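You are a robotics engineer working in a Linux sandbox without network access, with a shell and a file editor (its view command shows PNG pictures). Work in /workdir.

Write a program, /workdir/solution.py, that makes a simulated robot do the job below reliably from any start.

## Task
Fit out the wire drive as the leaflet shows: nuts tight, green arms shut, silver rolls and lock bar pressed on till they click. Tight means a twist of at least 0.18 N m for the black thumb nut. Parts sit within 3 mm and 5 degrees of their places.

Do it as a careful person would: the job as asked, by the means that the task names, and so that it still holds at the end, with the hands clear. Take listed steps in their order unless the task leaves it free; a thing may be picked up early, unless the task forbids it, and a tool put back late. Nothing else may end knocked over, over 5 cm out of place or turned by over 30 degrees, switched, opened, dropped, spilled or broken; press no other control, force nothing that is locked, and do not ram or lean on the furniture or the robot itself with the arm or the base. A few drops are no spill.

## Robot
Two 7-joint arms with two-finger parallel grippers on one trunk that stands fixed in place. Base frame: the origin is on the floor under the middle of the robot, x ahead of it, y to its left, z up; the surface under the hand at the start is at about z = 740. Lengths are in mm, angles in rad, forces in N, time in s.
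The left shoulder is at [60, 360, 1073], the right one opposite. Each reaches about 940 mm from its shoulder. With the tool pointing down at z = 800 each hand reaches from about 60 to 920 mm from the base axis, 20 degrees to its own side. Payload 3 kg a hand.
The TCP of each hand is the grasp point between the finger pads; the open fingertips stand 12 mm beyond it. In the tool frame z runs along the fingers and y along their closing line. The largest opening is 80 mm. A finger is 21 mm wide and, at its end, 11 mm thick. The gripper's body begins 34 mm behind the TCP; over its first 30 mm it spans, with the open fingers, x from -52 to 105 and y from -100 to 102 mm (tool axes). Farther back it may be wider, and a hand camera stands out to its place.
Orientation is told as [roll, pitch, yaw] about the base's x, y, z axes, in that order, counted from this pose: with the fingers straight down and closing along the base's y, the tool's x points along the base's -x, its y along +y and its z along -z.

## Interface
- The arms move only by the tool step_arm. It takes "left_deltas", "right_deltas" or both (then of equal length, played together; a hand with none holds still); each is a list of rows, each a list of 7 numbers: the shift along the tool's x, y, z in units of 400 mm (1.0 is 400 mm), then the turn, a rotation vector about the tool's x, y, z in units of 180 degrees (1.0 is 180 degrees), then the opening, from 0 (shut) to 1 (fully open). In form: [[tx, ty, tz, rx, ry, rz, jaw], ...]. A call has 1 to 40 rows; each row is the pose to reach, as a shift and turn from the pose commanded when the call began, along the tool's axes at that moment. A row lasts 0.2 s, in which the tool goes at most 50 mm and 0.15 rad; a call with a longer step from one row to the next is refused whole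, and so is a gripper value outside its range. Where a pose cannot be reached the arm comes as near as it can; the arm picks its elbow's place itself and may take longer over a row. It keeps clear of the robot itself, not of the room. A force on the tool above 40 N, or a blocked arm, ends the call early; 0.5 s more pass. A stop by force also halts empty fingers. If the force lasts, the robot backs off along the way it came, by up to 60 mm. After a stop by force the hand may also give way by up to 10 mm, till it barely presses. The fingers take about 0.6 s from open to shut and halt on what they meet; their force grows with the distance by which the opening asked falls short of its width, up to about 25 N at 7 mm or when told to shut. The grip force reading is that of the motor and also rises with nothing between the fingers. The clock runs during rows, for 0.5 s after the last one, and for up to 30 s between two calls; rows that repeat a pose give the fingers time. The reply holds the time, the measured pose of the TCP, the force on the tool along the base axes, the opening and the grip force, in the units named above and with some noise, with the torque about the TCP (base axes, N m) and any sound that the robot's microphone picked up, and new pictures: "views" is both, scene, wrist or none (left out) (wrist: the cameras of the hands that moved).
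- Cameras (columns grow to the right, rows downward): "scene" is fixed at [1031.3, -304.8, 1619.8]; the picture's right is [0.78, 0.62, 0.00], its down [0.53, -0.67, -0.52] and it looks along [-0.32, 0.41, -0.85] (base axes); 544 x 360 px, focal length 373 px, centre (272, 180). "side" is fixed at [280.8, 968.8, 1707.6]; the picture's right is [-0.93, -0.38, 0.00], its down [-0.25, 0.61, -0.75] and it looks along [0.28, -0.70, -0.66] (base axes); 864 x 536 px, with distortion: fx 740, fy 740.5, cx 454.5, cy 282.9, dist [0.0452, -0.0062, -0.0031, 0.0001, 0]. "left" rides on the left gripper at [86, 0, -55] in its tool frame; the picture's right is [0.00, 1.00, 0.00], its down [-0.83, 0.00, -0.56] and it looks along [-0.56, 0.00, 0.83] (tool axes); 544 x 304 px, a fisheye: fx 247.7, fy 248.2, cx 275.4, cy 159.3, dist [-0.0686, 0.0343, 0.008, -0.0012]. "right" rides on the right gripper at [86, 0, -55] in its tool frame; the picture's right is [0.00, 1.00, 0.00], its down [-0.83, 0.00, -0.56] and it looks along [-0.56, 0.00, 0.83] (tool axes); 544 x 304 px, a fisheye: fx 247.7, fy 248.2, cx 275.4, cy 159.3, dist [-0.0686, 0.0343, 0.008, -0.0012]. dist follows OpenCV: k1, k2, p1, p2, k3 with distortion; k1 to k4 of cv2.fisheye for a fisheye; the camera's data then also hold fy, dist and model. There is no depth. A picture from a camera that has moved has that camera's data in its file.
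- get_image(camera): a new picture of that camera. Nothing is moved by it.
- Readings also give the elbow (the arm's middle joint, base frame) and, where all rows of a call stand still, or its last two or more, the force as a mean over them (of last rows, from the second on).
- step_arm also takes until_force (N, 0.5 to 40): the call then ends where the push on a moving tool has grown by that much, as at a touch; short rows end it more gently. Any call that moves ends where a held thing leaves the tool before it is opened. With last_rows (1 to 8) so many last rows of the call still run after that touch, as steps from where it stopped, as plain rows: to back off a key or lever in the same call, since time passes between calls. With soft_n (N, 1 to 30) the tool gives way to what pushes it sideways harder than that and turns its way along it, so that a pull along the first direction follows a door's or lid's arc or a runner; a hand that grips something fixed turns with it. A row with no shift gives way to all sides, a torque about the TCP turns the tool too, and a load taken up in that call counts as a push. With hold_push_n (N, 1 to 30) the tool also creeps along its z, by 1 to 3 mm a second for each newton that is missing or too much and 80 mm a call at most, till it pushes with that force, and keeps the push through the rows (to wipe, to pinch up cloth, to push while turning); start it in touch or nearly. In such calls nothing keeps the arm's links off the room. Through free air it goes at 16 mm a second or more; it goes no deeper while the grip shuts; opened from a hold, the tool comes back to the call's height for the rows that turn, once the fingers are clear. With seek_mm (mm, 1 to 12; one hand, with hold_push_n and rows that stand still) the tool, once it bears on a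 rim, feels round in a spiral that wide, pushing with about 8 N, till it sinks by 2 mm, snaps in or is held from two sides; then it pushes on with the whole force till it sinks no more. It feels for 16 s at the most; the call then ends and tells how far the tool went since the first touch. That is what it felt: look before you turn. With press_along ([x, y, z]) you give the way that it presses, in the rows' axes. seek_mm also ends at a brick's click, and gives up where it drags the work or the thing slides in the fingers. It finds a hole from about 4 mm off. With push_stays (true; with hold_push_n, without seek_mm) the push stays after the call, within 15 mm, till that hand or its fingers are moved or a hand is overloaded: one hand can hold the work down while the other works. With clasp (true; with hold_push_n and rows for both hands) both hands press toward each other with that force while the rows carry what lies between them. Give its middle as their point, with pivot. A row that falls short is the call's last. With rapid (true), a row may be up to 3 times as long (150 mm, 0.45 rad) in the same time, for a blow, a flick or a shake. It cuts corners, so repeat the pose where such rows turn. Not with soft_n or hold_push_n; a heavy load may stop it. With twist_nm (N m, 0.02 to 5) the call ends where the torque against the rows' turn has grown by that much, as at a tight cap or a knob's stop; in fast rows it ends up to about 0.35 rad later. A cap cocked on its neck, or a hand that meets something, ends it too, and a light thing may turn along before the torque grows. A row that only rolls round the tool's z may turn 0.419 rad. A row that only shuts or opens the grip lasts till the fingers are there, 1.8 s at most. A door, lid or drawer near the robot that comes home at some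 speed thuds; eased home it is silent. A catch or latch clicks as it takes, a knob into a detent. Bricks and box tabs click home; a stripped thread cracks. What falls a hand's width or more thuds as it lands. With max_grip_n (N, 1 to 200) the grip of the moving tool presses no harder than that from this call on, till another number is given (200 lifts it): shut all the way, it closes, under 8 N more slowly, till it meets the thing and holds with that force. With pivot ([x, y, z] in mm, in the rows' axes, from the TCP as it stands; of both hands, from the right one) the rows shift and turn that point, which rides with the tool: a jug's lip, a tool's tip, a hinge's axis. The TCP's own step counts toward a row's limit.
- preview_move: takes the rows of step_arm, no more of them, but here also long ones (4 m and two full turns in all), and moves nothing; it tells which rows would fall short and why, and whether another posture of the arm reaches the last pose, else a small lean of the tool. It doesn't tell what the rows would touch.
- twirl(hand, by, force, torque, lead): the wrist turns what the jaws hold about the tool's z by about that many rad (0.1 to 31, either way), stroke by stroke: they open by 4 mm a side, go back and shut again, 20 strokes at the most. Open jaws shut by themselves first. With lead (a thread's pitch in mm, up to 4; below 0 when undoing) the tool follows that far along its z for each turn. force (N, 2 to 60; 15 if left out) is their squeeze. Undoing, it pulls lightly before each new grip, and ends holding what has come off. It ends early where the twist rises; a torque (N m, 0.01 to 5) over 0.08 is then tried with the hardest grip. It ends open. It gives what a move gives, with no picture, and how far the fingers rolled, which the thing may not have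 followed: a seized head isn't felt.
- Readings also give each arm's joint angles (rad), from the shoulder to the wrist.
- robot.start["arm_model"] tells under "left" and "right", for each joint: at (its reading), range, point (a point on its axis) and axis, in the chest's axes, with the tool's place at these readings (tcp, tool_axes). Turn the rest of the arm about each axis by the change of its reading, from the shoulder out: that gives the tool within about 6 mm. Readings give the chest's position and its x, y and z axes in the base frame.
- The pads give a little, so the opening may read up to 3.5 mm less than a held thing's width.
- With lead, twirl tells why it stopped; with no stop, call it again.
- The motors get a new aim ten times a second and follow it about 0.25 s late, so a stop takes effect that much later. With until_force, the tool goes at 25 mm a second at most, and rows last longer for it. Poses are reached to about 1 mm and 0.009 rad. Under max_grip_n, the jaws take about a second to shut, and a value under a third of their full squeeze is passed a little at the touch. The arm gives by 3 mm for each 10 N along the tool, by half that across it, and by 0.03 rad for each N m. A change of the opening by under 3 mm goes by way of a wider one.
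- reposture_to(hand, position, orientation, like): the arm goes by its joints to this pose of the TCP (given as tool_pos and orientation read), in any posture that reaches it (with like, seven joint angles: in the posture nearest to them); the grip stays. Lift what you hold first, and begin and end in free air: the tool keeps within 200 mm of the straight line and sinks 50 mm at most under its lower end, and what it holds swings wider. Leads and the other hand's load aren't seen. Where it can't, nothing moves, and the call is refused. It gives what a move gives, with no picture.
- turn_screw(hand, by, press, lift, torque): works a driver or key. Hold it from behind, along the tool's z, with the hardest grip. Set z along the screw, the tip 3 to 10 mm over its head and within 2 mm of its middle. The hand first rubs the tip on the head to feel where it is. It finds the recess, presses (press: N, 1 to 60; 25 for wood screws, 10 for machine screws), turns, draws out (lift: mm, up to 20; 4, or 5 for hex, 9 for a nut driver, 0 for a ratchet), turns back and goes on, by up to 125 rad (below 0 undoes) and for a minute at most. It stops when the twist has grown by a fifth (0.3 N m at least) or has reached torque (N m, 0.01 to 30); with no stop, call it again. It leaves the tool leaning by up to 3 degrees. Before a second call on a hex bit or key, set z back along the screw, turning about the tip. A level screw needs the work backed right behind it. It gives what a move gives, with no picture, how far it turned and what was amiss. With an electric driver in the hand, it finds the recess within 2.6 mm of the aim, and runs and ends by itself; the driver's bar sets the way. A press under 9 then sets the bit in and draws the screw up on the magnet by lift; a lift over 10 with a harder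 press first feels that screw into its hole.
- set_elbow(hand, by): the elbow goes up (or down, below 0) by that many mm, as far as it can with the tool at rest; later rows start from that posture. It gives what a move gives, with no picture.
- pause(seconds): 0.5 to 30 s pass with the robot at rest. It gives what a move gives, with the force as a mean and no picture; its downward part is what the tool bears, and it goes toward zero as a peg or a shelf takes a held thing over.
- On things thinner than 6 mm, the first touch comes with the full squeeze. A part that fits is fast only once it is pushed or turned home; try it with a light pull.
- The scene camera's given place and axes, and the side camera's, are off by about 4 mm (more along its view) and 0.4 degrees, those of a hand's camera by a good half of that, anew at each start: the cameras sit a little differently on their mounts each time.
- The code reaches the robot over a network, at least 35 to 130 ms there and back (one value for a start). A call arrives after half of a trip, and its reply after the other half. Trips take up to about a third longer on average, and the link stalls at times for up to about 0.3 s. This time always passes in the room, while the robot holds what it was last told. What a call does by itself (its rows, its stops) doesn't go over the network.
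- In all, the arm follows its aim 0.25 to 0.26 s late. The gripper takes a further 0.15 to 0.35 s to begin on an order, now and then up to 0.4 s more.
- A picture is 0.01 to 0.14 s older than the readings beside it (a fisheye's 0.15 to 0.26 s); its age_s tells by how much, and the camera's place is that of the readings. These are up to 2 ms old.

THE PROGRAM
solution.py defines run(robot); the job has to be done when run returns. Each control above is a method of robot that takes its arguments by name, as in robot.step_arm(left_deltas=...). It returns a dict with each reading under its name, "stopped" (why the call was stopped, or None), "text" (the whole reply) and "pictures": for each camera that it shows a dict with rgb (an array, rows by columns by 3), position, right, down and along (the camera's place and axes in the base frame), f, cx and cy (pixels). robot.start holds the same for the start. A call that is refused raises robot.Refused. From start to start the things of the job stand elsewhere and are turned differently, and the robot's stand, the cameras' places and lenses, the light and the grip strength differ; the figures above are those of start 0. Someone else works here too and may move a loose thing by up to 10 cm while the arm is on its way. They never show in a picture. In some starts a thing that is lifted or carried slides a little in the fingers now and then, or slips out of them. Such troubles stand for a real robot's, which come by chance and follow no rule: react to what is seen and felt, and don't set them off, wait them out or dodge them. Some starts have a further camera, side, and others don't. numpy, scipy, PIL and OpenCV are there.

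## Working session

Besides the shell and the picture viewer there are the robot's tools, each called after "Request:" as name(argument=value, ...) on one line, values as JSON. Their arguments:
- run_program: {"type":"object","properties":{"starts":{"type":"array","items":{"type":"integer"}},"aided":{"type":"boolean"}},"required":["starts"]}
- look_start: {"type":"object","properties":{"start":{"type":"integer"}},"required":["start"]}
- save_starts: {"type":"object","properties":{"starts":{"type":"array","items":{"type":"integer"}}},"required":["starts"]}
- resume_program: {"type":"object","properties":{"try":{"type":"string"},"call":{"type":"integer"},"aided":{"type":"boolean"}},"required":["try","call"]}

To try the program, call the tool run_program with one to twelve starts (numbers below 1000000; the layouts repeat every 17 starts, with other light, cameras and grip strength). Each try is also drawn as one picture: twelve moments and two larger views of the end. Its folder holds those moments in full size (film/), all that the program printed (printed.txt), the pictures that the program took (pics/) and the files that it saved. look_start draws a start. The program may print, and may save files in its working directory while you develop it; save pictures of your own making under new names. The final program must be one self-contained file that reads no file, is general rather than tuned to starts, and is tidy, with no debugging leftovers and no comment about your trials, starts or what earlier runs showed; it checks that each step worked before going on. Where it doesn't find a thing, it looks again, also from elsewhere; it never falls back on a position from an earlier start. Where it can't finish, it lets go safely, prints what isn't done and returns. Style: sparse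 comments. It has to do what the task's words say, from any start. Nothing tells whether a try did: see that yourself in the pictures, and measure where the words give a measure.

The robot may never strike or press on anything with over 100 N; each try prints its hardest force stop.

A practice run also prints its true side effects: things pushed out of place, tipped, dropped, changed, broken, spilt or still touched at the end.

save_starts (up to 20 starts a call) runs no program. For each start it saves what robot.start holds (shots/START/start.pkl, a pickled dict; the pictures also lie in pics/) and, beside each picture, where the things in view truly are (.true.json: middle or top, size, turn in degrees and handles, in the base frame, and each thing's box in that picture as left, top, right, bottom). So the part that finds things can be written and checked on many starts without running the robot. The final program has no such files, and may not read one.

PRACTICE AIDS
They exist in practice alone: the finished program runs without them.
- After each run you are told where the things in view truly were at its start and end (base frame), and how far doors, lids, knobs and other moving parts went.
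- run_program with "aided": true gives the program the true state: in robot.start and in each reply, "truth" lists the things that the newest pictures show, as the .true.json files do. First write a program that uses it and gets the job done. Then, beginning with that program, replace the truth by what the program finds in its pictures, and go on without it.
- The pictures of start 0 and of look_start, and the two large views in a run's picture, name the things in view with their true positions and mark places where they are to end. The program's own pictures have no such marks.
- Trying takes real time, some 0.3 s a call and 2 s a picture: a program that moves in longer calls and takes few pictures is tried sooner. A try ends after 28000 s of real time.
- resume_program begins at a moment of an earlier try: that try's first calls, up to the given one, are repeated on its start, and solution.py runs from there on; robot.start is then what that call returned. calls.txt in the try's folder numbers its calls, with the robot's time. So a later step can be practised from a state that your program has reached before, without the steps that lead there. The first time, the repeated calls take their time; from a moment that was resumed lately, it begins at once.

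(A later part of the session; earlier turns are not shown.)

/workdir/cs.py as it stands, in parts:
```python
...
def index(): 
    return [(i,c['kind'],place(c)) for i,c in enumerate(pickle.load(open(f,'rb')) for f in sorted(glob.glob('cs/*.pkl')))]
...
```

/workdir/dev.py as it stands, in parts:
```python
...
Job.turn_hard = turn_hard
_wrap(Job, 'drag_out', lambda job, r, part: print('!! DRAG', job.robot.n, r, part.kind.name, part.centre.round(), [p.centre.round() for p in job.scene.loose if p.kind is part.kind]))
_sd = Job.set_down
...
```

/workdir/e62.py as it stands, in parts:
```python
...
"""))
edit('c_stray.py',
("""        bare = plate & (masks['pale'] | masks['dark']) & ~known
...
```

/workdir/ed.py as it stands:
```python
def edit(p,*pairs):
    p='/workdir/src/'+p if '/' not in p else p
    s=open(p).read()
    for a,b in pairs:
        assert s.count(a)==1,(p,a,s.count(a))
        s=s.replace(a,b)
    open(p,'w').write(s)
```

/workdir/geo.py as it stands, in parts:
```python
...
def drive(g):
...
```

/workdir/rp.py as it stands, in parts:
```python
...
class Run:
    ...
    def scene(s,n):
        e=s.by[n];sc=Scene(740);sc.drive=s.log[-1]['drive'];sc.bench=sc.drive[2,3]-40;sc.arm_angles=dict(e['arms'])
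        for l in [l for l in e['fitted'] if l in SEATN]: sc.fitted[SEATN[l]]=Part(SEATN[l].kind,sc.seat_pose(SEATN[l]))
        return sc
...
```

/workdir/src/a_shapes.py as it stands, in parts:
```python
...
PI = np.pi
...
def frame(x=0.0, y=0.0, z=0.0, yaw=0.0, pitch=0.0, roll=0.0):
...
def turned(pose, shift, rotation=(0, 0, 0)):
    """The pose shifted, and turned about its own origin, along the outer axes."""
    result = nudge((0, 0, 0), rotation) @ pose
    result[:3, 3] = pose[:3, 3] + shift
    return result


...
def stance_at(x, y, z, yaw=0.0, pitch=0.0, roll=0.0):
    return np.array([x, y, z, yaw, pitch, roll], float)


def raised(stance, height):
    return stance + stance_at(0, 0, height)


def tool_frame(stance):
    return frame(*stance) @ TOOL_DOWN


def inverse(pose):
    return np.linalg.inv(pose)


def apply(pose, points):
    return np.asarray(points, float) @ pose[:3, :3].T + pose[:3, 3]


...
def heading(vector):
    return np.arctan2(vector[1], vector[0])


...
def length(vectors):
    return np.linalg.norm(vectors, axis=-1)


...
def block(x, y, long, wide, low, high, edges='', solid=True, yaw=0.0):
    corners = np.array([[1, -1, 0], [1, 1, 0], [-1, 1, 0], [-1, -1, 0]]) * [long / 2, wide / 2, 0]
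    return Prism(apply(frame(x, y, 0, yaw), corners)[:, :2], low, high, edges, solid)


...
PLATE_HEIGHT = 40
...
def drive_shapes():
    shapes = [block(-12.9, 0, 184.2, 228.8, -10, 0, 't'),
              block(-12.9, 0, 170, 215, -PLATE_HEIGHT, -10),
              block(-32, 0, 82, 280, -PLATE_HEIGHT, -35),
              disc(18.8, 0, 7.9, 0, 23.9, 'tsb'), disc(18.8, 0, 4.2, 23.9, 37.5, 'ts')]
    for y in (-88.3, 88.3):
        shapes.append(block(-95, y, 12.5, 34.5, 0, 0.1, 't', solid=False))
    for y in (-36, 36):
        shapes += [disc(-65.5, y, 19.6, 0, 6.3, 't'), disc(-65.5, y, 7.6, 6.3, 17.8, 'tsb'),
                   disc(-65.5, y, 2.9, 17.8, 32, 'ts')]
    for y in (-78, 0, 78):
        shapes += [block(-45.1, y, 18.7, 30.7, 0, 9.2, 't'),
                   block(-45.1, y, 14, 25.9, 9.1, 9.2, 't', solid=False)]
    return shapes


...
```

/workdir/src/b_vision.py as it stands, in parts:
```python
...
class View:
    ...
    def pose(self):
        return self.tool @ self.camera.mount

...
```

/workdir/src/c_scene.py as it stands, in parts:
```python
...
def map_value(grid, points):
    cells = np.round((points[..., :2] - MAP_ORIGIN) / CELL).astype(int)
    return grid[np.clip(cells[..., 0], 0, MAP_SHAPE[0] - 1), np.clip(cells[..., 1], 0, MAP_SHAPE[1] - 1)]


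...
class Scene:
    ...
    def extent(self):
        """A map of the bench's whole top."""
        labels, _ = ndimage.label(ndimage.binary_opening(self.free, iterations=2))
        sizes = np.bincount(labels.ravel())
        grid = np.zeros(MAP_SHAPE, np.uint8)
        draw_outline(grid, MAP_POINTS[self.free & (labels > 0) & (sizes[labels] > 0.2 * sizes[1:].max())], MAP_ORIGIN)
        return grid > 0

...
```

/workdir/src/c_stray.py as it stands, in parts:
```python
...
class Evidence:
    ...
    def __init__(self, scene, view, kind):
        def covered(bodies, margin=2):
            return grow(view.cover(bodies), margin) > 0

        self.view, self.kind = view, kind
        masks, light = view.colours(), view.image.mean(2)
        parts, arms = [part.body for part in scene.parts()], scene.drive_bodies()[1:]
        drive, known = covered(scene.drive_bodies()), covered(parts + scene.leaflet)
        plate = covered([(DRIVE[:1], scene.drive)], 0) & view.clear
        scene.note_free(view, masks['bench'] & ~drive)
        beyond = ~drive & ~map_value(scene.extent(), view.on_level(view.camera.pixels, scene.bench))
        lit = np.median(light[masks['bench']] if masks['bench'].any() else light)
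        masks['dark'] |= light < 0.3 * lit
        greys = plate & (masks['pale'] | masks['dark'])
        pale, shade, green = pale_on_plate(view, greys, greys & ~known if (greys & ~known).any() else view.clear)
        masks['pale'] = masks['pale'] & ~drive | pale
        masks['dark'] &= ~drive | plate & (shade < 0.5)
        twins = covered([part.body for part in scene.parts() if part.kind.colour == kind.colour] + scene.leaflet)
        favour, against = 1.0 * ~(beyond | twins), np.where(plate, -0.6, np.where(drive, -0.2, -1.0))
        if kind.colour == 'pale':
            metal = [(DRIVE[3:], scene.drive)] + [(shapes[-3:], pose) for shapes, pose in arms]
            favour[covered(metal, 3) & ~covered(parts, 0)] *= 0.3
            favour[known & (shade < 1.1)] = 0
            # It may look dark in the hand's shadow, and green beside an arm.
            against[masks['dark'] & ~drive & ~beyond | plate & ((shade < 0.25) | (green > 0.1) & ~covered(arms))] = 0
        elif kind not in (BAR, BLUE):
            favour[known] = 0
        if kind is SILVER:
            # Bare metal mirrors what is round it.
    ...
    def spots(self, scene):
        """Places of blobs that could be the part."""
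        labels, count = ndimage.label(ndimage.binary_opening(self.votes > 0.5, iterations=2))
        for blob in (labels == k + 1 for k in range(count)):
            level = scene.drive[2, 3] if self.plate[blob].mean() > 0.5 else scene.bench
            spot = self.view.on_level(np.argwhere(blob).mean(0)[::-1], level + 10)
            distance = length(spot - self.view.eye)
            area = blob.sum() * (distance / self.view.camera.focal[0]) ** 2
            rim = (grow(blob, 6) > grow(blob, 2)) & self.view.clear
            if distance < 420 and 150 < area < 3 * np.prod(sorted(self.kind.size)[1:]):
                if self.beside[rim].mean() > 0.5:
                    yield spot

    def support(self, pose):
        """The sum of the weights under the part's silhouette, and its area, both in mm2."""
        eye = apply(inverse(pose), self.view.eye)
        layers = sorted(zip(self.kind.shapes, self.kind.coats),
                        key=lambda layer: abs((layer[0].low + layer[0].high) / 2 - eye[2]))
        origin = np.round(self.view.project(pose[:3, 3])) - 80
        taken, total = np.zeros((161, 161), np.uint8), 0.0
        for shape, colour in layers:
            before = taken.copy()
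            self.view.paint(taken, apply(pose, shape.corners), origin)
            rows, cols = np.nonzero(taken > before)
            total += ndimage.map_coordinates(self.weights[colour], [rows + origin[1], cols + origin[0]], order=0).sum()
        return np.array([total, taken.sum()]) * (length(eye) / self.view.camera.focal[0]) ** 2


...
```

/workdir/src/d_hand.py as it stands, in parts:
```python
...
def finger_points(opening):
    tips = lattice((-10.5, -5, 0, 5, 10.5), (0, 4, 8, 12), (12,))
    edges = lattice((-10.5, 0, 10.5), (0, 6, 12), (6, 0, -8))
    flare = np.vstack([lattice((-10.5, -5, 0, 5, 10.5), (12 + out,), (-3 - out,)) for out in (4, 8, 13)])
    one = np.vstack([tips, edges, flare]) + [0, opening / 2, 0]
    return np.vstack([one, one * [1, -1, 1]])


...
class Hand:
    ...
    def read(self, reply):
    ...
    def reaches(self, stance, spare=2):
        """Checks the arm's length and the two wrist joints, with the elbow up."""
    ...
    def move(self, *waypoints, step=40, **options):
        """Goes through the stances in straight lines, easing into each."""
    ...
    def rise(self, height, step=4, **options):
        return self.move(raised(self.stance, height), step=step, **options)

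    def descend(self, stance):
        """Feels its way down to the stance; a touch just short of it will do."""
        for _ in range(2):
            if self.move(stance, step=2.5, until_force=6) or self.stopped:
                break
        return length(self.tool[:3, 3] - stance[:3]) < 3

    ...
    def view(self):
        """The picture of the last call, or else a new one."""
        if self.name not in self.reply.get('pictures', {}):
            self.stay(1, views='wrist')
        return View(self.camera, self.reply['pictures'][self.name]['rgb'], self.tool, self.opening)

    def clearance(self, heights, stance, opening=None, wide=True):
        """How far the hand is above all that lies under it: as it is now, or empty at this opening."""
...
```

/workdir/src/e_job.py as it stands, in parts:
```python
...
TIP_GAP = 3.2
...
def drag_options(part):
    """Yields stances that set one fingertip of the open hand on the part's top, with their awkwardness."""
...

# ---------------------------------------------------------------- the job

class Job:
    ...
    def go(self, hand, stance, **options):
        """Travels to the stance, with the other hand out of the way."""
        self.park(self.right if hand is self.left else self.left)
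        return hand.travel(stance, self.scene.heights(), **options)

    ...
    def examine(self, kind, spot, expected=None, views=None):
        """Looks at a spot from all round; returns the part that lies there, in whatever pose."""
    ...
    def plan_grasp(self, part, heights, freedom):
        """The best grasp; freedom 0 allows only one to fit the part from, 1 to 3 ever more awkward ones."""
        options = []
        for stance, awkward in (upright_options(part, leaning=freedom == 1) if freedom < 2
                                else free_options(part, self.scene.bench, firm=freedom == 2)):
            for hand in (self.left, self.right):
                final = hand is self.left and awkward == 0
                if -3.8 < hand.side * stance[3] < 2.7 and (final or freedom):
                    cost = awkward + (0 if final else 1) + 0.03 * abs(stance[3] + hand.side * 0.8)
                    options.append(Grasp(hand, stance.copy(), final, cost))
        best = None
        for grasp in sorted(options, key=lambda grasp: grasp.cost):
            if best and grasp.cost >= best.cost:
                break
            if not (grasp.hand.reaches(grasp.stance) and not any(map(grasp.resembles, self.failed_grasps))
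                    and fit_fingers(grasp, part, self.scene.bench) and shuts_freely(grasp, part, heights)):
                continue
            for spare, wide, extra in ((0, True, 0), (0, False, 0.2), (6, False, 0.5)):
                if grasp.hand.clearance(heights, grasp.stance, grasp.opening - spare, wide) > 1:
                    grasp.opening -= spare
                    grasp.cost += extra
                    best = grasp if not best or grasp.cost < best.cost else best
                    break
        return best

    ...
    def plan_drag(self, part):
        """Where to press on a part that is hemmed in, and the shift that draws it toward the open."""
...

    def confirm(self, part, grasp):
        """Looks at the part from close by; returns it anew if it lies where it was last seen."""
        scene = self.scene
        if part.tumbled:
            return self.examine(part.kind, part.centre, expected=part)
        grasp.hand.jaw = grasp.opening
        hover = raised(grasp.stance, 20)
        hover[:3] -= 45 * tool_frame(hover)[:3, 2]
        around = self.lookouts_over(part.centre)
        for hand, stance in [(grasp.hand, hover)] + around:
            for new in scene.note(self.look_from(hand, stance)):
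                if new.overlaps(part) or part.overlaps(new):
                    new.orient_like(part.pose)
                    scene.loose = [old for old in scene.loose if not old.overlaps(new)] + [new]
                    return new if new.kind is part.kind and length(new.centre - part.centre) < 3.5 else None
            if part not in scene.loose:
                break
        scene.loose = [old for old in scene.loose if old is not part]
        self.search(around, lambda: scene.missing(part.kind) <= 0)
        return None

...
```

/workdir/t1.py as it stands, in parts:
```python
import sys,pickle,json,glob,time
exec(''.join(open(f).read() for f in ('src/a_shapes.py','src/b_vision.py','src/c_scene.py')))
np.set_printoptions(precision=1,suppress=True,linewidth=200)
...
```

```bash
cd /workdir; cat src/b_vision.py; cat rp.py; cat t70.py; cat t71.py; cat cs.py
```

```text
# ---------------------------------------------------------------- pictures

# The bench's light blue as log(R/G), log(B/G); each camera's cast is measured against it.
BENCH_TINT = np.array([-0.21, 0.13])


class Camera:
    """A hand's fisheye camera; mount is its pose in the tool frame."""

    def __init__(self, picture, tool):
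        self.focal = np.array([picture['f'], picture.get('fy', picture['f'])])
        self.centre = np.array([picture['cx'], picture['cy']])
        self.distortion = np.asarray(picture['dist'], float)
        pose = frame(*picture['position'])
        pose[:3, :3] = Rotation.from_matrix(
            np.array([picture['right'], picture['down'], picture['along']]).T).as_matrix()
        self.mount = inverse(tool) @ pose
        self.bench_tint = None
        self.shape = picture['rgb'].shape[:2]
        self.pixels = np.indices(self.shape)[::-1].transpose(1, 2, 0)
        self.rays = self.rays_through(self.pixels)
        self.in_lens = length(self.pixels - self.centre) < 255

    def bend(self, angle):
        return angle * np.polyval([*self.distortion[::-1], 1], angle ** 2)

    def rays_through(self, pixels):
        flat = (pixels - self.centre) / self.focal
        radius = length(flat) + 1e-9
        table = np.linspace(0, 1.5, 600)
        angle = np.interp(radius, self.bend(table), table)
        return np.concatenate([flat * (np.sin(angle) / radius)[..., None],
                               np.cos(angle)[..., None]], -1)

    def project(self, points):
        radius = length(points[..., :2]) + 1e-9
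        angle = np.minimum(np.arctan2(radius, points[..., 2]), 1.6)
        return points[..., :2] * (self.bend(angle) / radius)[..., None] * self.focal + self.centre


class View:
    def __init__(self, camera, rgb, tool, opening):
        self.camera, self.tool = camera, tool
        self.image = cv2.GaussianBlur(rgb.astype(np.float32), (0, 0), 0.7)
        own = np.zeros(camera.shape, np.uint8)
        for side in (1, -1):
            pad = lattice((-11, 11), (0, 13), (-9, 13))
            root = np.r_[lattice((-11, 11), (6, 13), (-8,)), lattice((-13, 13), (10, 27), (-22, -34))]
            for piece in (pad, root):
                self.paint(own, apply(tool, (piece + [0, opening / 2 - 0.5, 0]) * [1, side, 1]))
        self.clear = camera.in_lens & (grow(own, 2) == 0)
        self.clear[int(0.9 * camera.shape[0]):] = False

    @property
    def pose(self):
        return self.tool @ self.camera.mount

    @property
    def eye(self):
        return self.pose[:3, 3]

    @cached_property
    def dots(self):
        """How much darker than their surroundings small spots are."""
        depth = cv2.morphologyEx(np.log(self.image.mean(2) + 3), cv2.MORPH_BLACKHAT, np.ones((11, 11)))
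        return grow(depth, 2) * self.clear

    @cached_property
    def casts(self):
        """How yellowish and how greenish each pixel is."""
        return np.log(cv2.GaussianBlur(self.image, (0, 0), 1.2) + 3) @ [[0.5, -1], [0.5, 1], [-1, 0]]

    def project(self, points):
        return self.camera.project(apply(inverse(self.pose), points))

    def on_level(self, pixels, z):
        rays = self.camera.rays_through(np.asarray(pixels, float)) @ self.pose[:3, :3].T
        return self.eye + rays * ((z - self.eye[2]) / np.minimum(rays[..., 2:], -1e-3))

    def sample(self, image, points):
        """The image's values where the points are seen, 0 outside the picture."""
        pixels = self.project(points)
        return ndimage.map_coordinates(image, np.moveaxis(pixels, -1, 0)[::-1], order=0)

    def paint(self, canvas, points, origin=0):
        hull = cv2.convexHull(np.round((self.project(points) - origin) * 16).astype(np.int32))
        cv2.fillConvexPoly(canvas, hull, 1, shift=4)

    def cover(self, bodies):
        canvas = np.zeros(self.camera.shape, np.uint8)
        for shapes, pose in bodies:
            for shape in shapes:
                sides = [shape.corners]
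                if length(shape.sides).max() > 50:
                    steps = np.tile(shape.sides, (2, 1)) @ np.eye(2, 3)
                    sides = [shape.corners + steps * k / 6 for k in range(6)]
                self.paint(canvas, apply(pose, np.vstack(sides)))
        return canvas

    def colours(self):
        """Masks by colour name; shadows keep the bench's tint, so they count as bench."""
        logs = np.log(self.image + 3)
        tint = np.dstack([logs[..., 0] - logs[..., 1], logs[..., 2] - logs[..., 1]])
        light = self.image.mean(2)
        if self.camera.bench_tint is None:
            lit = tint[self.clear & (light > np.percentile(light, 50))]
            lit = lit[lit[:, 1] - lit[:, 0] > np.percentile(lit[:, 1] - lit[:, 0], 95) - 0.12]
            self.camera.bench_tint = np.median(lit, 0)
        white = self.camera.bench_tint - BENCH_TINT
        red, blue = np.moveaxis(tint - white, 2, 0)
        soft = cv2.GaussianBlur(tint, (0, 0), 0.8) - white
        blueness = soft @ BENCH_TINT / (BENCH_TINT @ BENCH_TINT)
        masks = {'bench': (blueness > 0.5) & (length(soft - BENCH_TINT) < 0.22) & (light > 8)}
        lit = light[masks['bench'] & self.clear]
        level = np.percentile(lit, 60) if lit.size > 500 else np.percentile(light, 80)
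        bright = self.image.max(2) > 0.2 * level
        masks['red'] = bright & (red > 0.5) & (blue > -0.5 * red)
        masks['blue'] = bright & (blue - red > 0.8) & (blue > 0.15)
        masks['green'] = bright & (red < -0.28) & (blue < -0.2)
        masks['yellow'] = bright & (blue < -0.24) & (red > -0.13) & ~masks['red']
        grey = (blueness <= 0.5) & ~(masks['red'] | masks['green'] | masks['yellow'])
        masks['dark'], masks['pale'] = grey & (light < 0.72 * level), grey & (light > 0.52 * level)
        glare = masks['pale'] & (self.image[..., :2].min(2) > min(215, 1.25 * level))
        creamy = (self.image[..., :2].min(2) > 225) & (np.maximum(blue, tint[..., 1]) < -0.08)
        masks['gold'] = ndimage.binary_propagation(masks['yellow'] | creamy, mask=glare)
        return {name: mask & self.clear for name, mask in masks.items()}


def grow(mask, radius):
    size = 2 * radius + 1
    return cv2.dilate(mask.astype(np.uint8) if mask.dtype == bool else mask,
                      cv2.getStructuringElement(cv2.MORPH_ELLIPSE, (size, size)))


def hidden(points, eye, bodies):
    result = np.zeros(len(points), bool)
    for shapes, pose in bodies:
        back = inverse(pose)
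        local, local_eye = apply(back, points), apply(back, eye)
        for shape in shapes:
            if shape.solid:
                result |= shape.hides(local, local_eye)
    return result


def nearest_edges(image, pixels, normals, reach):
    """Offset and strength of the clearest edge along each normal."""
    steps = np.arange(-reach - 1, reach + 1.01, 0.5)
    profile = 0
    for aside in (-1, 0, 1):
        start = pixels + aside * normals[:, ::-1] * [-1, 1]
        where = (start[:, None] + normals[:, None] * steps[:, None]).astype(np.float32)
        profile = profile + cv2.remap(image, where[..., 0], where[..., 1], cv2.INTER_CUBIC) / 3
    slope = length(profile[:, 2:] - profile[:, :-2])
    before, here, after = slope[:, :-2], slope[:, 1:-1], slope[:, 2:]
    steps = steps[2:-2]
    merit = np.sqrt(here) * ((here >= after) & (here > before)) * np.exp(-(steps / reach) ** 2)
    best = np.arange(len(pixels)), merit.argmax(1)
    curve = np.minimum(before[best] - 2 * here[best] + after[best], -1e-6)
    offset = steps[best[1]] + 0.5 * np.clip(0.5 * (before[best] - after[best]) / curve, -0.5, 0.5)
    return offset, here[best] * (merit[best] > 0)


def match_edges(view, bodies, others, reach):
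    """Pairs model edge points with picture edges: body index, point, pixel, normal, weight."""
    index, local, world = [], [], []
    for k, (shapes, pose) in enumerate(bodies):
        spacing = max(1.5, length(view.eye - pose[:3, 3]) / 90)
        for shape in shapes:
            rows = shape.edge_points(apply(inverse(pose), view.eye), spacing)
            ends = np.stack([apply(pose, rows[:, :3]), apply(pose, rows[:, :3] + rows[:, 3:])], 1)
            seen = view.sample(view.clear, ends[:, 0])
            seen[seen] = ~hidden(ends[seen, 0], view.eye, bodies + others)
            index += [k] * seen.sum()
            local.append(rows[seen, :3])
            world.append(ends[seen])
    if len(index) < 8:
        return None
    pixels = view.project(np.vstack(world))
    along = pixels[:, 1] - pixels[:, 0]
    normals = along[:, ::-1] * [1, -1] / (length(along)[:, None] + 1e-9)
    offset, strength = nearest_edges(view.image, pixels[:, 0], normals, reach)
    return (np.array(index), np.vstack(local), pixels[:, 0] + normals * offset[:, None], normals,
            np.clip((strength - 2) / 10, 0, 1))


def align(views, model, slack, reaches, others=()):
    """Fits the parameters of model(x) -> bodies to the edges in the views.

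    The parameters start at 0 and slack tells how far each may be off. Returns them with
    the share of the model's edges that lie on an edge of the pictures.
    """
    x, share = np.zeros(len(slack)), 0.0
    for reach in reaches:
        bodies = model(x)
        matches = [(view, match_edges(view, bodies, list(others), reach)) for view in views]
        matches = [(view, match) for view, match in matches if match]
        if not matches:
            return x, 0.0

        def misses(x):
            poses = np.array([pose for _, pose in model(x)])
            result = []
            for view, (index, points, pixels, normals, _) in matches:
                world = np.einsum('nij,nj->ni', poses[index, :3, :3], points) + poses[index, :3, 3]
                result.append(((view.project(world) - pixels) * normals).sum(1))
            return np.concatenate(result)

        def residuals(x):
            miss = misses(x) / scale
            return np.r_[weights * scale * np.sign(miss) * np.sqrt(np.log1p(miss ** 2)), x / slack]

        weights, scale = np.concatenate([match[4] for _, match in matches]), reach / 4
        x = least_squares(residuals, x, x_scale=slack, max_nfev=8).x
        share = np.mean((np.abs(misses(x)) < 1) * np.minimum(1, 3 * weights))
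    model(x)
    return x, share


def align_part(views, kind, pose, slack, others, reaches=(5, 3, 2), axes=np.eye(3)):
    """Fits one part; slack gives its play along and about the axes. Returns pose and share."""
    free = np.flatnonzero(slack)

    def placed(x):
        return turned(pose, *(x @ np.eye(6)[free]).reshape(2, 3) @ axes.T)

    x, share = align(views, lambda x: [(kind.shapes, placed(x))], np.array(slack, float)[free], reaches, others)
    return placed(x), share
import sys,pickle,json,glob,time
exec(''.join(open(f).read() for f in sorted(glob.glob('/workdir/src/*.py'))))
np.set_printoptions(precision=2,suppress=True,linewidth=200)
NAMES={'gold drive roll':GOLD,'black thumb nut':NUT,'blue wire guide':BLUE,'yellow wire guide':YELLOW,'white wire guide':WHITE,'silver pressure roll':SILVER,'red lock bar':BAR}
KN={k.name:k for k in KINDS}
SEATN={s.label:s for s in GOLD_SEATS+NUT_SEATS+GUIDE_SEATS+SILVER_SEATS+[BAR_SEAT]}
def rundir(r): return r if isinstance(r,str) and '/' in r else glob.glob(f'/workdir/runs/{r}')[0] if isinstance(r,str) else glob.glob(f'/workdir/runs/*_start{r}')[-1]
def rundirs(*p): return sorted(d for q in p for d in glob.glob(f'/workdir/runs/{q}_*') if glob.glob(d+'/log*.pkl'))
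def load_log(d):
    L=[e for f in sorted(glob.glob(d+'/log*.pkl')) for e in pickle.load(open(f,'rb'))]
    for e in L:
        if e['pic']['rgb'].ndim<3: e['pic']['rgb']=cv2.imdecode(e['pic']['rgb'],1)
    return L
class Run:
    def __init__(s,r):
        s.dir=rundir(r);s.log=load_log(s.dir);s.by={e['n']:e for e in s.log};s.cam={}
        for e in s.log:
            if e['hand'] not in s.cam: s.cam[e['hand']]=Camera(e['pic'],e['tool'])
            if e['tint'] is not None: s.cam[e['hand']].bench_tint=e['tint']
            s.cam[e['hand']].mount=e['mount']
    def view(s,n):
        e=s.by[n];return View(s.cam[e['hand']],e['pic']['rgb'],e['tool'],e['opening'])
    def scene(s,n):
        e=s.by[n];sc=Scene(740);sc.drive=s.log[-1]['drive'];sc.bench=sc.drive[2,3]-40;sc.arm_angles=dict(e['arms'])
        for l in [l for l in e['fitted'] if l in SEATN]: sc.fitted[SEATN[l]]=Part(SEATN[l].kind,sc.seat_pose(SEATN[l]))
        return sc
def masks_img(view):
    m=view.colours();im=np.zeros(view.image.shape,np.uint8)
    for k,c in dict(bench=(90,130,170),red=(255,0,0),blue=(0,0,255),green=(0,200,0),dark=(110,40,110),pale=(255,255,255),gold=(255,160,0),yellow=(255,255,0)).items(): im[m[k]]=c
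    return im
def overlay(view,bodies,z=3,gamma=.75,others=()):
    im=cv2.resize((255*(view.image/255)**gamma).astype(np.uint8),None,fx=z,fy=z,interpolation=cv2.INTER_CUBIC)
    for shapes,pose in bodies:
        for sh in shapes:
            if not sh.edges: continue
            P=apply(pose,sh.edge_points(apply(inverse(pose),view.eye),1.5)[:,:3])
            if not len(P): continue
            for u in (view.project(P[~hidden(P,view.eye,list(bodies)+list(others))])+.5)*z-.5: cv2.circle(im,tuple(int(a*16) for a in u),10,(255,0,255),-1,cv2.LINE_AA,4)
    return im
def crop(im,uv,h,z=1):
    u,v=(np.array(uv)*z).astype(int);h=h*z;im=cv2.copyMakeBorder(im,2*h,2*h,2*h,2*h,0);u=np.clip(u,-h,im.shape[1]-3*h);v=np.clip(v,-h,im.shape[0]-3*h)
    return im[v+h:v+3*h,u+h:u+3*h].copy()
def label(im,t): cv2.putText(im,str(t),(2,13),0,.45,(0,255,0),1);return im
def sheet(ims,cols,name='a'):
    ims=list(ims);ims+=[ims[0]*0]*(-len(ims)%cols)
    cv2.imwrite(f'/workdir/v/{name}.png',np.ascontiguousarray(np.vstack([np.hstack(ims[i:i+cols]) for i in range(0,len(ims),cols)])[...,::-1]))
class FakeRobot:
    def __init__(s,start=0): s.start=pickle.load(open(f'/workdir/shots/{start}/start.pkl','rb'))
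def truth_parts(R):
    T={}
    for e in R.log:
        for t in e['truth']:
            if t['name'] in NAMES: T[tuple(np.round(t['centre']))]=t
    return [Part(NAMES[t['name']],frame(*t['centre'],np.radians(t['yaw']))) for t in T.values()]
def job_from(R,upto=14):
    job=Job(FakeRobot());sc=job.scene=R.scene(R.log[0]['n']);fp=sc.find_parts;sc.find_parts=lambda *a:[]
    for e in R.log:
        if e['n']<upto: sc.note(R.view(e['n']))
    sc.find_parts=fp;sc.loose=truth_parts(R);return job
def map_img(job,part=None,stances=(),z=3):
    sc=job.scene;h=sc.heights()[0]-sc.bench
    im=cv2.applyColorMap(np.clip(h*2.5,0,255).astype(np.uint8),cv2.COLORMAP_VIRIDIS)[...,::-1].copy();im[sc.free&(h<1)]=(90,90,120)
    im=cv2.resize(im,None,fx=z,fy=z,interpolation=0)
    for st,op in stances:
        for P,c in ((finger_points(op),(255,0,0)),(BODY_POINTS,(255,255,255))):
            for q in ((apply(tool_frame(st),P)[:,:2]-MAP_ORIGIN)/CELL+.5)*z: cv2.circle(im,(int(q[1]),int(q[0])),1,c,-1)
    return im[110*z:340*z,170*z:500*z][::-1,::-1].copy()
def drop_cases(*runs):
    out=[]
    for d in rundirs(*runs):
        R=Run(d);by={}
        for e in R.log:
            if e['ctx'].startswith('drop'): by.setdefault(e['ctx'],[]).append(e)
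        for ctx,es in by.items():
            w=ctx.split();k=KN[' '.join(w[1:3])];c=np.array(w[3:],float)
            T=[t for e in es for t in e['truth'] if NAMES.get(t['name']) is k and length(c-t['centre'])<3]
            if T: out.append((R,k,c,T[0],[e['n'] for e in es]))
    return out
def zoom(v,c,h=34,z=3,im=None):
    im=(255*(v.image/255)**.75).astype(np.uint8) if im is None else im
    return cv2.resize(crop(im,v.project(c),h),None,fx=z,fy=z,interpolation=cv2.INTER_CUBIC)
exec(open('t69.py').read().split("if __name__")[0])
def f(a):
    stage(9);part=Part(BAR,laid_down(BAR,frame(a[0],a[1],748,np.radians(a[2]),0,a[3]),sc.bench),.8,True);sc.loose=[part];t=time.time()
    r=job.plan_drag(part);return a,r and (r[0].hand.name,r[0].stance,round(r[0].cost,2),r[1][:2]),round(time.time()-t)
for r in Pool(2).imap(f,[(650,-3,101,0),(650,50,90,0),(645,50,90,0),(640,50,90,0),(640,30,90,PI/2),(650,30,90,PI/2),(655,0,90,0),(655,100,90,0),(800,175,0,0),(800,-75,0,0),(850,50,90,0),(720,200,0,0)]): print(*r,flush=True)
from rp import *
R=Run('056_start438');job=job_from(R);sc=job.scene;full=R.scene(R.log[-1]['n']);sc.fitted=full.fitted;sc.arm_angles=full.arm_angles;sc.loose=[]
ims=[]
for e in R.log:
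    if 262<e['n']<275:
        v=R.view(e['n']);ev=Evidence(sc,v,BAR);print(e['n'],e['where'][-50:],list(ev.spots(sc)))
        ims+=[label(zoom(v,np.array([655,8,748]),70,2),e['n']),label(zoom(v,np.array([655,8,748]),70,2,overlay(v,[(BAR.shapes,frame(659,8,748,PI/2))]+sc.drive_bodies(),1)),'')]
sheet(ims[:16],4)
from rp import *
from multiprocessing import Pool
def load(f):
    c=pickle.load(open(f if isinstance(f,str) else f'cs/{f:04d}.pkl','rb'))
    sc=Scene(c['bench']);sc.drive=c['drive'];sc.arm_angles=c['arms']
    for l in c['fitted']: sc.fitted[SEATN[l]]=Part(SEATN[l].kind,sc.seat_pose(SEATN[l]))
    sc.loose=[Part(KN[n],p) for n,p in c['loose']]
    sc.free=np.unpackbits(c['free']).reshape(MAP_SHAPE)>0
    sc.leaflet=[([Prism(o,l,h,'',True) for o,l,h in st],foot) for st,foot in c['leaflet']]
    V=[];cams={}
    for v in c['views']:
        pic=dict(v['pic'],rgb=cv2.imdecode(v['pic']['rgb'],1));key=v['mount'].tobytes()
        if key not in cams:
            cams[key]=Camera(pic,v['tool']);cams[key].mount=v['mount'];cams[key].bench_tint=v['tint']
        V.append(View(cams[key],pic['rgb'],v['tool'],v['opening']))
    return c,sc,V,KN[c['kind']]
def place(c): return 'none' if not c['truth'] else 'drive' if c['truth']['centre'][2]>778 else 'bench'
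def one(i):
    c,sc,V,kind=load(i);t=time.time()
    p=fit_stray(sc,V,kind,c['spot']);T=c['truth']
    tilt=np.degrees(np.arccos(np.clip(p.pose[2,2],-1,1)))
    f=(lambda a:min(a,180-a)) if kind.faces_alike else (lambda a:a)
    return dict(i=i,name=c['name'],kind=kind.name,place=place(c),score=float(p.score),pose=p.pose,time=time.time()-t,tilt=f(tilt),
        err=T and float(length(p.centre-T['centre'])),ttilt=T and f(T['tilt']),truth=T)
def good(r): return r['score']<=0.36 if r['place']=='none' else r['err']<3.5 and abs(r['tilt']-r['ttilt'])<12 and r['score']>0.36
def line(r): return f"{r['i']} {r['name']} {r['kind']} {r['place']} s{r['score']:.2f} t{r['tilt']:.0f}"+(f"/{r['ttilt']} e{r['err']:.1f}" if r['truth'] else f" {r['pose'][:3,3].round()}")
def report(res,fails=True):
    import collections
    by=collections.defaultdict(list)
    for r in res: by[r['place'],r['kind']].append(r)
    for key in sorted(by): print(key,sum(map(good,by[key])),'/',len(by[key]),'scores',np.percentile([r['score'] for r in by[key]],[0,10,50,90,100]))
    print('good',sum(map(good,res)),'/',len(res),'time',np.mean([r['time'] for r in res]))
    if fails:
        for r in res:
            if not good(r): print(' ',line(r))
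def index(): 
    return [(i,c['kind'],place(c)) for i,c in enumerate(pickle.load(open(f,'rb')) for f in sorted(glob.glob('cs/*.pkl')))]
if __name__=='__main__':
    sel=eval('lambda i,kind,place:'+(sys.argv[2] if len(sys.argv)>2 else 'True'))
    res=Pool(2).map(one,[i for i,k,p in index() if sel(i,k,p)],1)
    pickle.dump(res,open(sys.argv[1],'wb'));report(res)
```

```bash
cd /workdir; cat t72.py t73.py t69.py; diff -r old/src_052 src | head -80
```

```text
from rp import *
C=[]
for d in rundirs('056','051'):
    R=Run(d)
    for e in R.log:
        if e['drive'] is None: continue
        v=e['tool']@e['mount'];eye=v[:3,3]
        out=max(655-eye[0],eye[1]-164,-64-eye[1]);h=eye[2]-770
        tgt=np.array([np.clip(eye[0],660,830),np.clip(eye[1],-60,160),755]);dirn=(tgt-eye)/length(tgt-eye)
        if out>20 and dirn@v[:3,2]>.72 and length(tgt-eye)<260: C.append((h/out,d,e['n'],tgt,655-eye[0]==out))
C.sort(key=lambda c:c[0]);ims=[]
for front in (True,False):
  for c in [c for c in C if c[4]==front][:6]:
    R=Run(c[1]);v=R.view(c[2]);print(c[:3],v.eye)
    im=(255*(v.image/255)**.45).astype(np.uint8)
    ims.append(label(zoom(v,c[3],90,2,im),c[2]))
sheet(ims,4)
from rp import *
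x0,x1,y=map(float,sys.argv[1:4])
V=[('056_start436',170,(680,110)),('056_start435',324,(680,-20)),('056_start433',348,(700,130)),('051_start427',303,(750,-30)),('051_start425',184,(690,130)),('056_start432',204,(780,-30))]
ims=[]
for d,n,c in V:
    R=Run(d);v=R.view(n);sc=R.scene(n)
    b=[([block((x0+x1)/2,0,x1-x0,2*y,-40,-10,'bs'),block(-32,0,82,280,-40,-36,'t'),block(-12.9,0,184.2,228.8,-10,0,'tb')],sc.drive)]
    ims.append(label(crop(overlay(v,b,3,.45),v.project(np.array([*c,755.])),80,3),n))
sheet(ims,3)
from rp import *
from multiprocessing import Pool
R=Run('051_start424');job=job_from(R);sc=job.scene
def stage(n):
    sc.fitted={s:Part(s.kind,sc.seat_pose(s)) for s in SEATS[:n]};sc.arm_angles={1:0.,-1:0.} if n>=7 else {1:ARM_OPEN,-1:ARM_OPEN};sc.loose=[]
def samples(n,count):
    stage(n);kind=SEATS[n].kind;rng=np.random.default_rng(n);out=[]
    while len(out)<count:
        lying=LYING[rng.choice([0,0,0,0,2] if kind in (SILVER,GOLD) else [0,0,3] if kind is BAR else [0,1,2,3,3,3])]
        a=rng.uniform(PI*.4,PI*1.6);d=np.array([np.cos(a),np.sin(a),0])
        yaw=rng.uniform(0,2*PI) if rng.random()<.5 else rng.integers(4)*PI/2+rng.normal(0,.15)
        pose=laid_down(kind,sc.drive@frame(*d*220,yaw)@lying,sc.bench)
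        while sc.intrusion(apply(pose,kind.filling)+[0,0,.3]).max()<0: pose[:3,3]-=d
        pose[:3,3]+=d*rng.uniform(1,10)
        if sc.intrusion(apply(pose,kind.filling)+[0,0,.3]).max()<0 and length(pose[:2,3]-sc.drive[:2,3])<200: out.append((n,pose))
    return out
def one(a):
    n,pose=a;stage(n);part=Part(SEATS[n].kind,pose,.8,True);sc.loose=[part];t=time.time()
    roomy,tight=sc.heights(part),sc.heights(part,margins=(0,1,2))
    for k,(H,f) in enumerate([(roomy,0),(roomy,1),(roomy,2),(roomy,3),(tight,3)]):
        if f<2 and not part.upright: continue
        g=job.plan_grasp(part,H,f)
        if g: break
    return n,SEATS[n].label,apply(inverse(sc.drive),part.centre).round(),pose[2,:3].round(),k if g else None,round(time.time()-t),pose
if __name__=='__main__':
    A=[s for n in (9,8,6,3,1) for s in samples(n,12)];out=[]
    for r in Pool(2).imap(one,A):
        print(*r[1:6],flush=True);out.append(r)
    pickle.dump(out,open('wall.pkl','wb'))
diff -r old/src_052/e_job.py src/e_job.py
131a132,144
> def drag_options(part):
>     """Yields stances that set one fingertip of the open hand on the part's top, with their awkwardness."""
>     points = apply(part.pose, part.kind.filling)
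>     top = points[points[:, 2] > points[:, 2].max() - 1.5]
>     middle = top.mean(0)
>     spots = np.unique(np.round(0.75 * (top - middle) / 4), axis=0) * 4
>     leans = [(0, 0), (0, -10), (0, 10), (-0.3, 10.5), (0.3, -10.5), (0.6, -10.5)]
>     for yaw, (pitch, edge), finger in itertools.product(np.arange(-PI, PI, PI / 12), leans, (-45, 45)):
>         tip = apply(tool_frame(stance_at(0, 0, 0, yaw, pitch)), (edge, finger, 12))
>         for spot in spots:
>             yield stance_at(*middle + spot - tip, yaw, pitch), length(spot) / 30 + abs(pitch) + abs(edge) / 15
> 
> 
290a304,340
>     def plan_drag(self, part):
>         """Where to press on a part that is hemmed in, and the shift that draws it toward the open."""
>         heights, body = self.scene.heights(part, margins=(0, 1, 2)), apply(part.pose, part.kind.filling)
>         room = ndimage.distance_transform_edt((heights[0] < body[:, 2].min() + 3) & self.scene.extent())
>         ways = [np.outer(range(0, 41, 10), frame(yaw=yaw)[:3, 0]) for yaw in np.arange(0, 2 * PI, PI / 8)]
>         way = max(ways, key=lambda way: np.sqrt(map_value(room, body + way[:, None])).sum())
>         blocked = (map_value(room, body + way[:, None]) == 0).mean(1)
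>         if blocked.max() > blocked[0] + 0.03:
>             return None
>         for stance, awkward in sorted(drag_options(part), key=lambda option: option[1]):
>             path = [stance + stance_at(*shift) for shift in way]
>             for press in (Grasp(hand, stance, False, awkward) for hand in (self.left, self.right)):
>                 if (press.hand.side * stance[3] < 2.7 and all(map(press.hand.reaches, path))
>                         and all(press.hand.clearance(heights, at, 80) > 2 for at in path)
>                         and not any(map(press.resembles, self.failed_grasps))):
>                     return press, way[-1]
>         return None
> 
>     def drag_out(self, part):
>         """Slides a part that the fingers can't get round to where they can; tells whether it tried."""
>         part = self.examine(part.kind, part.centre, expected=part)
>         plan = part and part.score > 0.55 and self.plan_drag(part)
>         if not plan:
>             return False
>         press, shift = plan
>         hand = press.hand
>         hand.jaw = 80
>         self.failed_grasps.append(press)
>         if self.go(hand, raised(press.stance, 25)):
>             hand.move(raised(press.stance, -4), step=2, until_force=3)
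>             if hand.tool[2, 3] < press.stance[2] + 4:
>                 hand.move(*[hand.stance] * 7, hand.stance + stance_at(*shift), step=2.6, hold_push_n=5)
>                 part.pose = turned(part.pose, shift / 2)
>         hand.rise(45, until_force=12)
>         self.examine(part.kind, part.centre, expected=part)
>         return True
> 
325c375,376
<                 if self.hunt(kind, self.lookouts()):
---
>                 hemmed_in = [part for part in self.scene.loose if part.kind is kind]
>                 if any(map(self.drag_out, hemmed_in)) or self.hunt(kind, self.lookouts()):
```

```bash
cd /workdir; cat > /tmp/e1.py <<'EOF'
from ed import edit
s=open('/workdir/src/e_job.py').read()
a=s.index('def drag_options(part):');b=s.index('# ---------------------------------------------------------------- the job')
s=s[:a]+'''def push_options(part, direction):
    """Yields stances that set the shut fingertips behind the part, with their awkwardness."""
    axes = frame(yaw=direction)
    body = apply(inverse(axes) @ part.pose, part.kind.filling)
    low, middle = body.min(0), body.mean(0)
    rear = body[body[:, 0] < low[0] + 6, 1]
    for turn, pitch in itertools.product(np.arange(-4, 3) * PI / 2, (0, -0.3, 0.3, -0.55, 0.55, 0.8)):
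        fingers = apply(tool_frame(stance_at(0, 0, 0, turn, pitch)), finger_points(0))
        tips = fingers[fingers[:, 2] < fingers[:, 2].min() + 9]
        for aside in middle[1] + np.arange(-30, 31, 3):
            span = aside + np.array([tips[:, 1].min(), tips[:, 1].max()])
            if np.ptp(np.clip(span, rear.min(), rear.max())) > 3:
                place = (low[0] - 7 - tips[:, 0].max(), aside, low[2] + TIP_GAP - tips[:, 2].min())
                yield (stance_at(*apply(axes, place), direction + turn, pitch),
                       abs(span.mean() - middle[1]) / 10 + abs(pitch))


'''+s[b:]
a=s.index('    def plan_drag(self, part):');b=s.index('    def confirm(self, part, grasp):')
s=s[:a]+'''    def plan_push(self, part):
        """Where to get behind a part that is hemmed in, and the shift that brings it into the open."""
        heights, body = self.scene.heights(part, margins=(0, 1, 2)), apply(part.pose, part.kind.filling)
        room = ndimage.distance_transform_edt((heights[0] < body[:, 2].min() + 3) & self.scene.extent())

        def merit(shift):
            return np.minimum(map_value(room, body + shift), 14).mean() - length(shift) / 80

        shifts = [frame(yaw=yaw)[:3, 0] * far for yaw in np.arange(0, 2 * PI, PI / 12) for far in (40, 80, 120, 160)]
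        for shift in sorted(shifts, key=merit, reverse=True):
            way = np.linspace(0, shift, int(length(shift) / 8))
            blocked = (map_value(room, body + way[:, None]) == 0).mean(1)
            if merit(shift) < merit(way[0]) + 1 or blocked.max() > blocked[0] + 0.06:
                continue
            for stance, awkward in sorted(push_options(part, heading(shift)), key=lambda option: option[1]):
                path = [stance + stance_at(*step) for step in way]
                for push in (Grasp(hand, stance, False, awkward) for hand in (self.left, self.right)):
                    if (-3.8 < push.hand.side * stance[3] < 2.7 and not any(map(push.resembles, self.failed_grasps))
                            and all(push.hand.reaches(at) and push.hand.clearance(heights, at, 1) > 1 for at in path)):
                        return push, shift
        return None

    def push_out(self, part):
        """Pushes a part that the fingers can't get round to where they can; tells whether it tried."""
        part = self.examine(part.kind, part.centre, expected=part)
        plan = part and part.score > 0.55 and self.plan_push(part)
        if not plan:
            return False
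        push, shift = plan
        hand = push.hand
        hand.jaw = 0
        self.failed_grasps.append(push)
        if self.go(hand, raised(push.stance, 35)) and hand.descend(push.stance):
            hand.move(push.stance + stance_at(*shift), step=4, until_force=8)
            part.pose = turned(part.pose, 0.8 * (hand.stance - push.stance)[:3])
            hand.move(hand.stance - stance_at(*6 * shift / length(shift)), step=3, until_force=8)
        hand.rise(45, until_force=12)
        self.examine(part.kind, part.centre, expected=part)
        return True

'''+s[b:]
s=s.replace('self.drag_out','self.push_out')
s=s.replace('''                    cost = awkward + (0 if final else 1) + 0.03 * abs(stance[3] + hand.side * 0.8)
''','''                    cost = awkward + (0 if final else 1) + 0.03 * abs(stance[3] + hand.side * 0.8)
                    cost += 0.15 * (hand is self.right and freedom > 1)
''')
open('/workdir/src/e_job.py','w').write(s)
edit('a_shapes.py',('''              block(-12.9, 0, 170, 215, -PLATE_HEIGHT, -10),
''','''              block(-12.9, 0, 170, 215, -PLATE_HEIGHT, -10, solid=False),
              block(-23, 0, 100, 156, -PLATE_HEIGHT, -10),
'''))
edit('c_stray.py',('DRIVE[3:]','DRIVE[4:]'),
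('''        self.view, self.kind = view, kind
''','''        self.view, self.kind, self.plate_level = view, kind, scene.drive[2, 3]
'''),
('''            level = scene.drive[2, 3] if self.plate[blob]''','''            level = self.plate_level if self.plate[blob]'''),
('''        taken, total = np.zeros((161, 161), np.uint8), 0.0
''','''        taken, total, hidden_area = np.zeros((161, 161), np.uint8), 0.0, 0
'''),
('''            rows, cols = np.nonzero(taken > before)
            total += ndimage.map_coordinates(self.weights[colour], [rows + origin[1], cols + origin[0]], order=0).sum()
        return np.array([total, taken.sum()]) * (length(eye) / self.view.camera.focal[0]) ** 2
''','''            pixels = (np.argwhere(taken > before) + origin[::-1]).T
            under = ndimage.map_coordinates(self.plate, pixels, order=0) & (pose[2, 3] < self.plate_level - 15)
            total += ndimage.map_coordinates(self.weights[colour], pixels[:, ~under], order=0).sum()
            hidden_area += under.sum()
        area = max(taken.sum() - hidden_area, 0.4 * taken.sum())
        return np.array([total, area]) * (length(eye) / self.view.camera.focal[0]) ** 2
'''))
EOF
cat ed.py; PYTHONPATH=. python /tmp/e1.py; sed -i "s/'drag_out'/'push_out'/; s/!! DRAG/!! PUSH/" dev.py; sed -i 's/plan_drag/plan_push/' t70.py; export OMP_NUM_THREADS=1 OPENBLAS_NUM_THREADS=1; time python t70.py
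```

```text
def edit(p,*pairs):
    p='/workdir/src/'+p if '/' not in p else p
    s=open(p).read()
    for a,b in pairs:
        assert s.count(a)==1,(p,a,s.count(a))
        s=s.replace(a,b)
    open(p,'w').write(s)
(650, -3, 101, 0) ('left', array([635.  ,  56.38, 757.44,  -0.  ,  -0.3 ,   0.  ]), np.float64(1.53), array([  -0., -160.])) 8
(650, 50, 90, 0) ('left', array([635.  ,  -8.  , 757.44,   0.  ,  -0.3 ,   0.  ]), np.float64(1.53), array([  0., 160.])) 14
(645, 50, 90, 0) ('left', array([634.32, -14.48, 757.44,   0.26,  -0.3 ,   0.  ]), np.float64(2.73), array([-31.06, 115.91])) 8
(640, 50, 90, 0) ('left', array([632.22, -13.7 , 757.44,   0.26,  -0.3 ,   0.  ]), np.float64(2.43), array([-31.06, 115.91])) 7
(640, 30, 90, 1.5707963267948966) ('left', array([632.02, -32.95, 757.44,   0.26,  -0.3 ,   0.  ]), np.float64(2.43), array([-31.06, 115.91])) 6
(650, 30, 90, 1.5707963267948966) ('left', array([635.  ,  88.  , 757.44,  -0.  ,  -0.3 ,   0.  ]), np.float64(1.53), array([  -0., -160.])) 11
(655, 0, 90, 0) ('left', array([634.  ,  58.  , 757.44,  -0.  ,  -0.3 ,   0.  ]), np.float64(2.13), array([  -0., -160.])) 10
(655, 100, 90, 0) ('left', array([634.  ,  42.  , 757.44,   0.  ,  -0.3 ,   0.  ]), np.float64(2.13), array([  0., 160.])) 9
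(800, 175, 0, 0) ('left', array([742.  , 193.  , 757.44,  -1.57,  -0.3 ,   0.  ]), np.float64(1.83), array([80.,  0.])) 15
(800, -75, 0, 0) ('right', array([742.  , -93.  , 757.44,   1.57,  -0.3 ,   0.  ]), np.float64(1.83), array([80.,  0.])) 10
(850, 50, 90, 0) None 9
(720, 200, 0, 0) ('left', array([659.03, 189.05, 757.44,  -1.05,  -0.3 ,   0.  ]), np.float64(2.13), array([69.28, 40.  ])) 2
real	0m58.678s
user	1m49.687s
sys	0m0.412s
```

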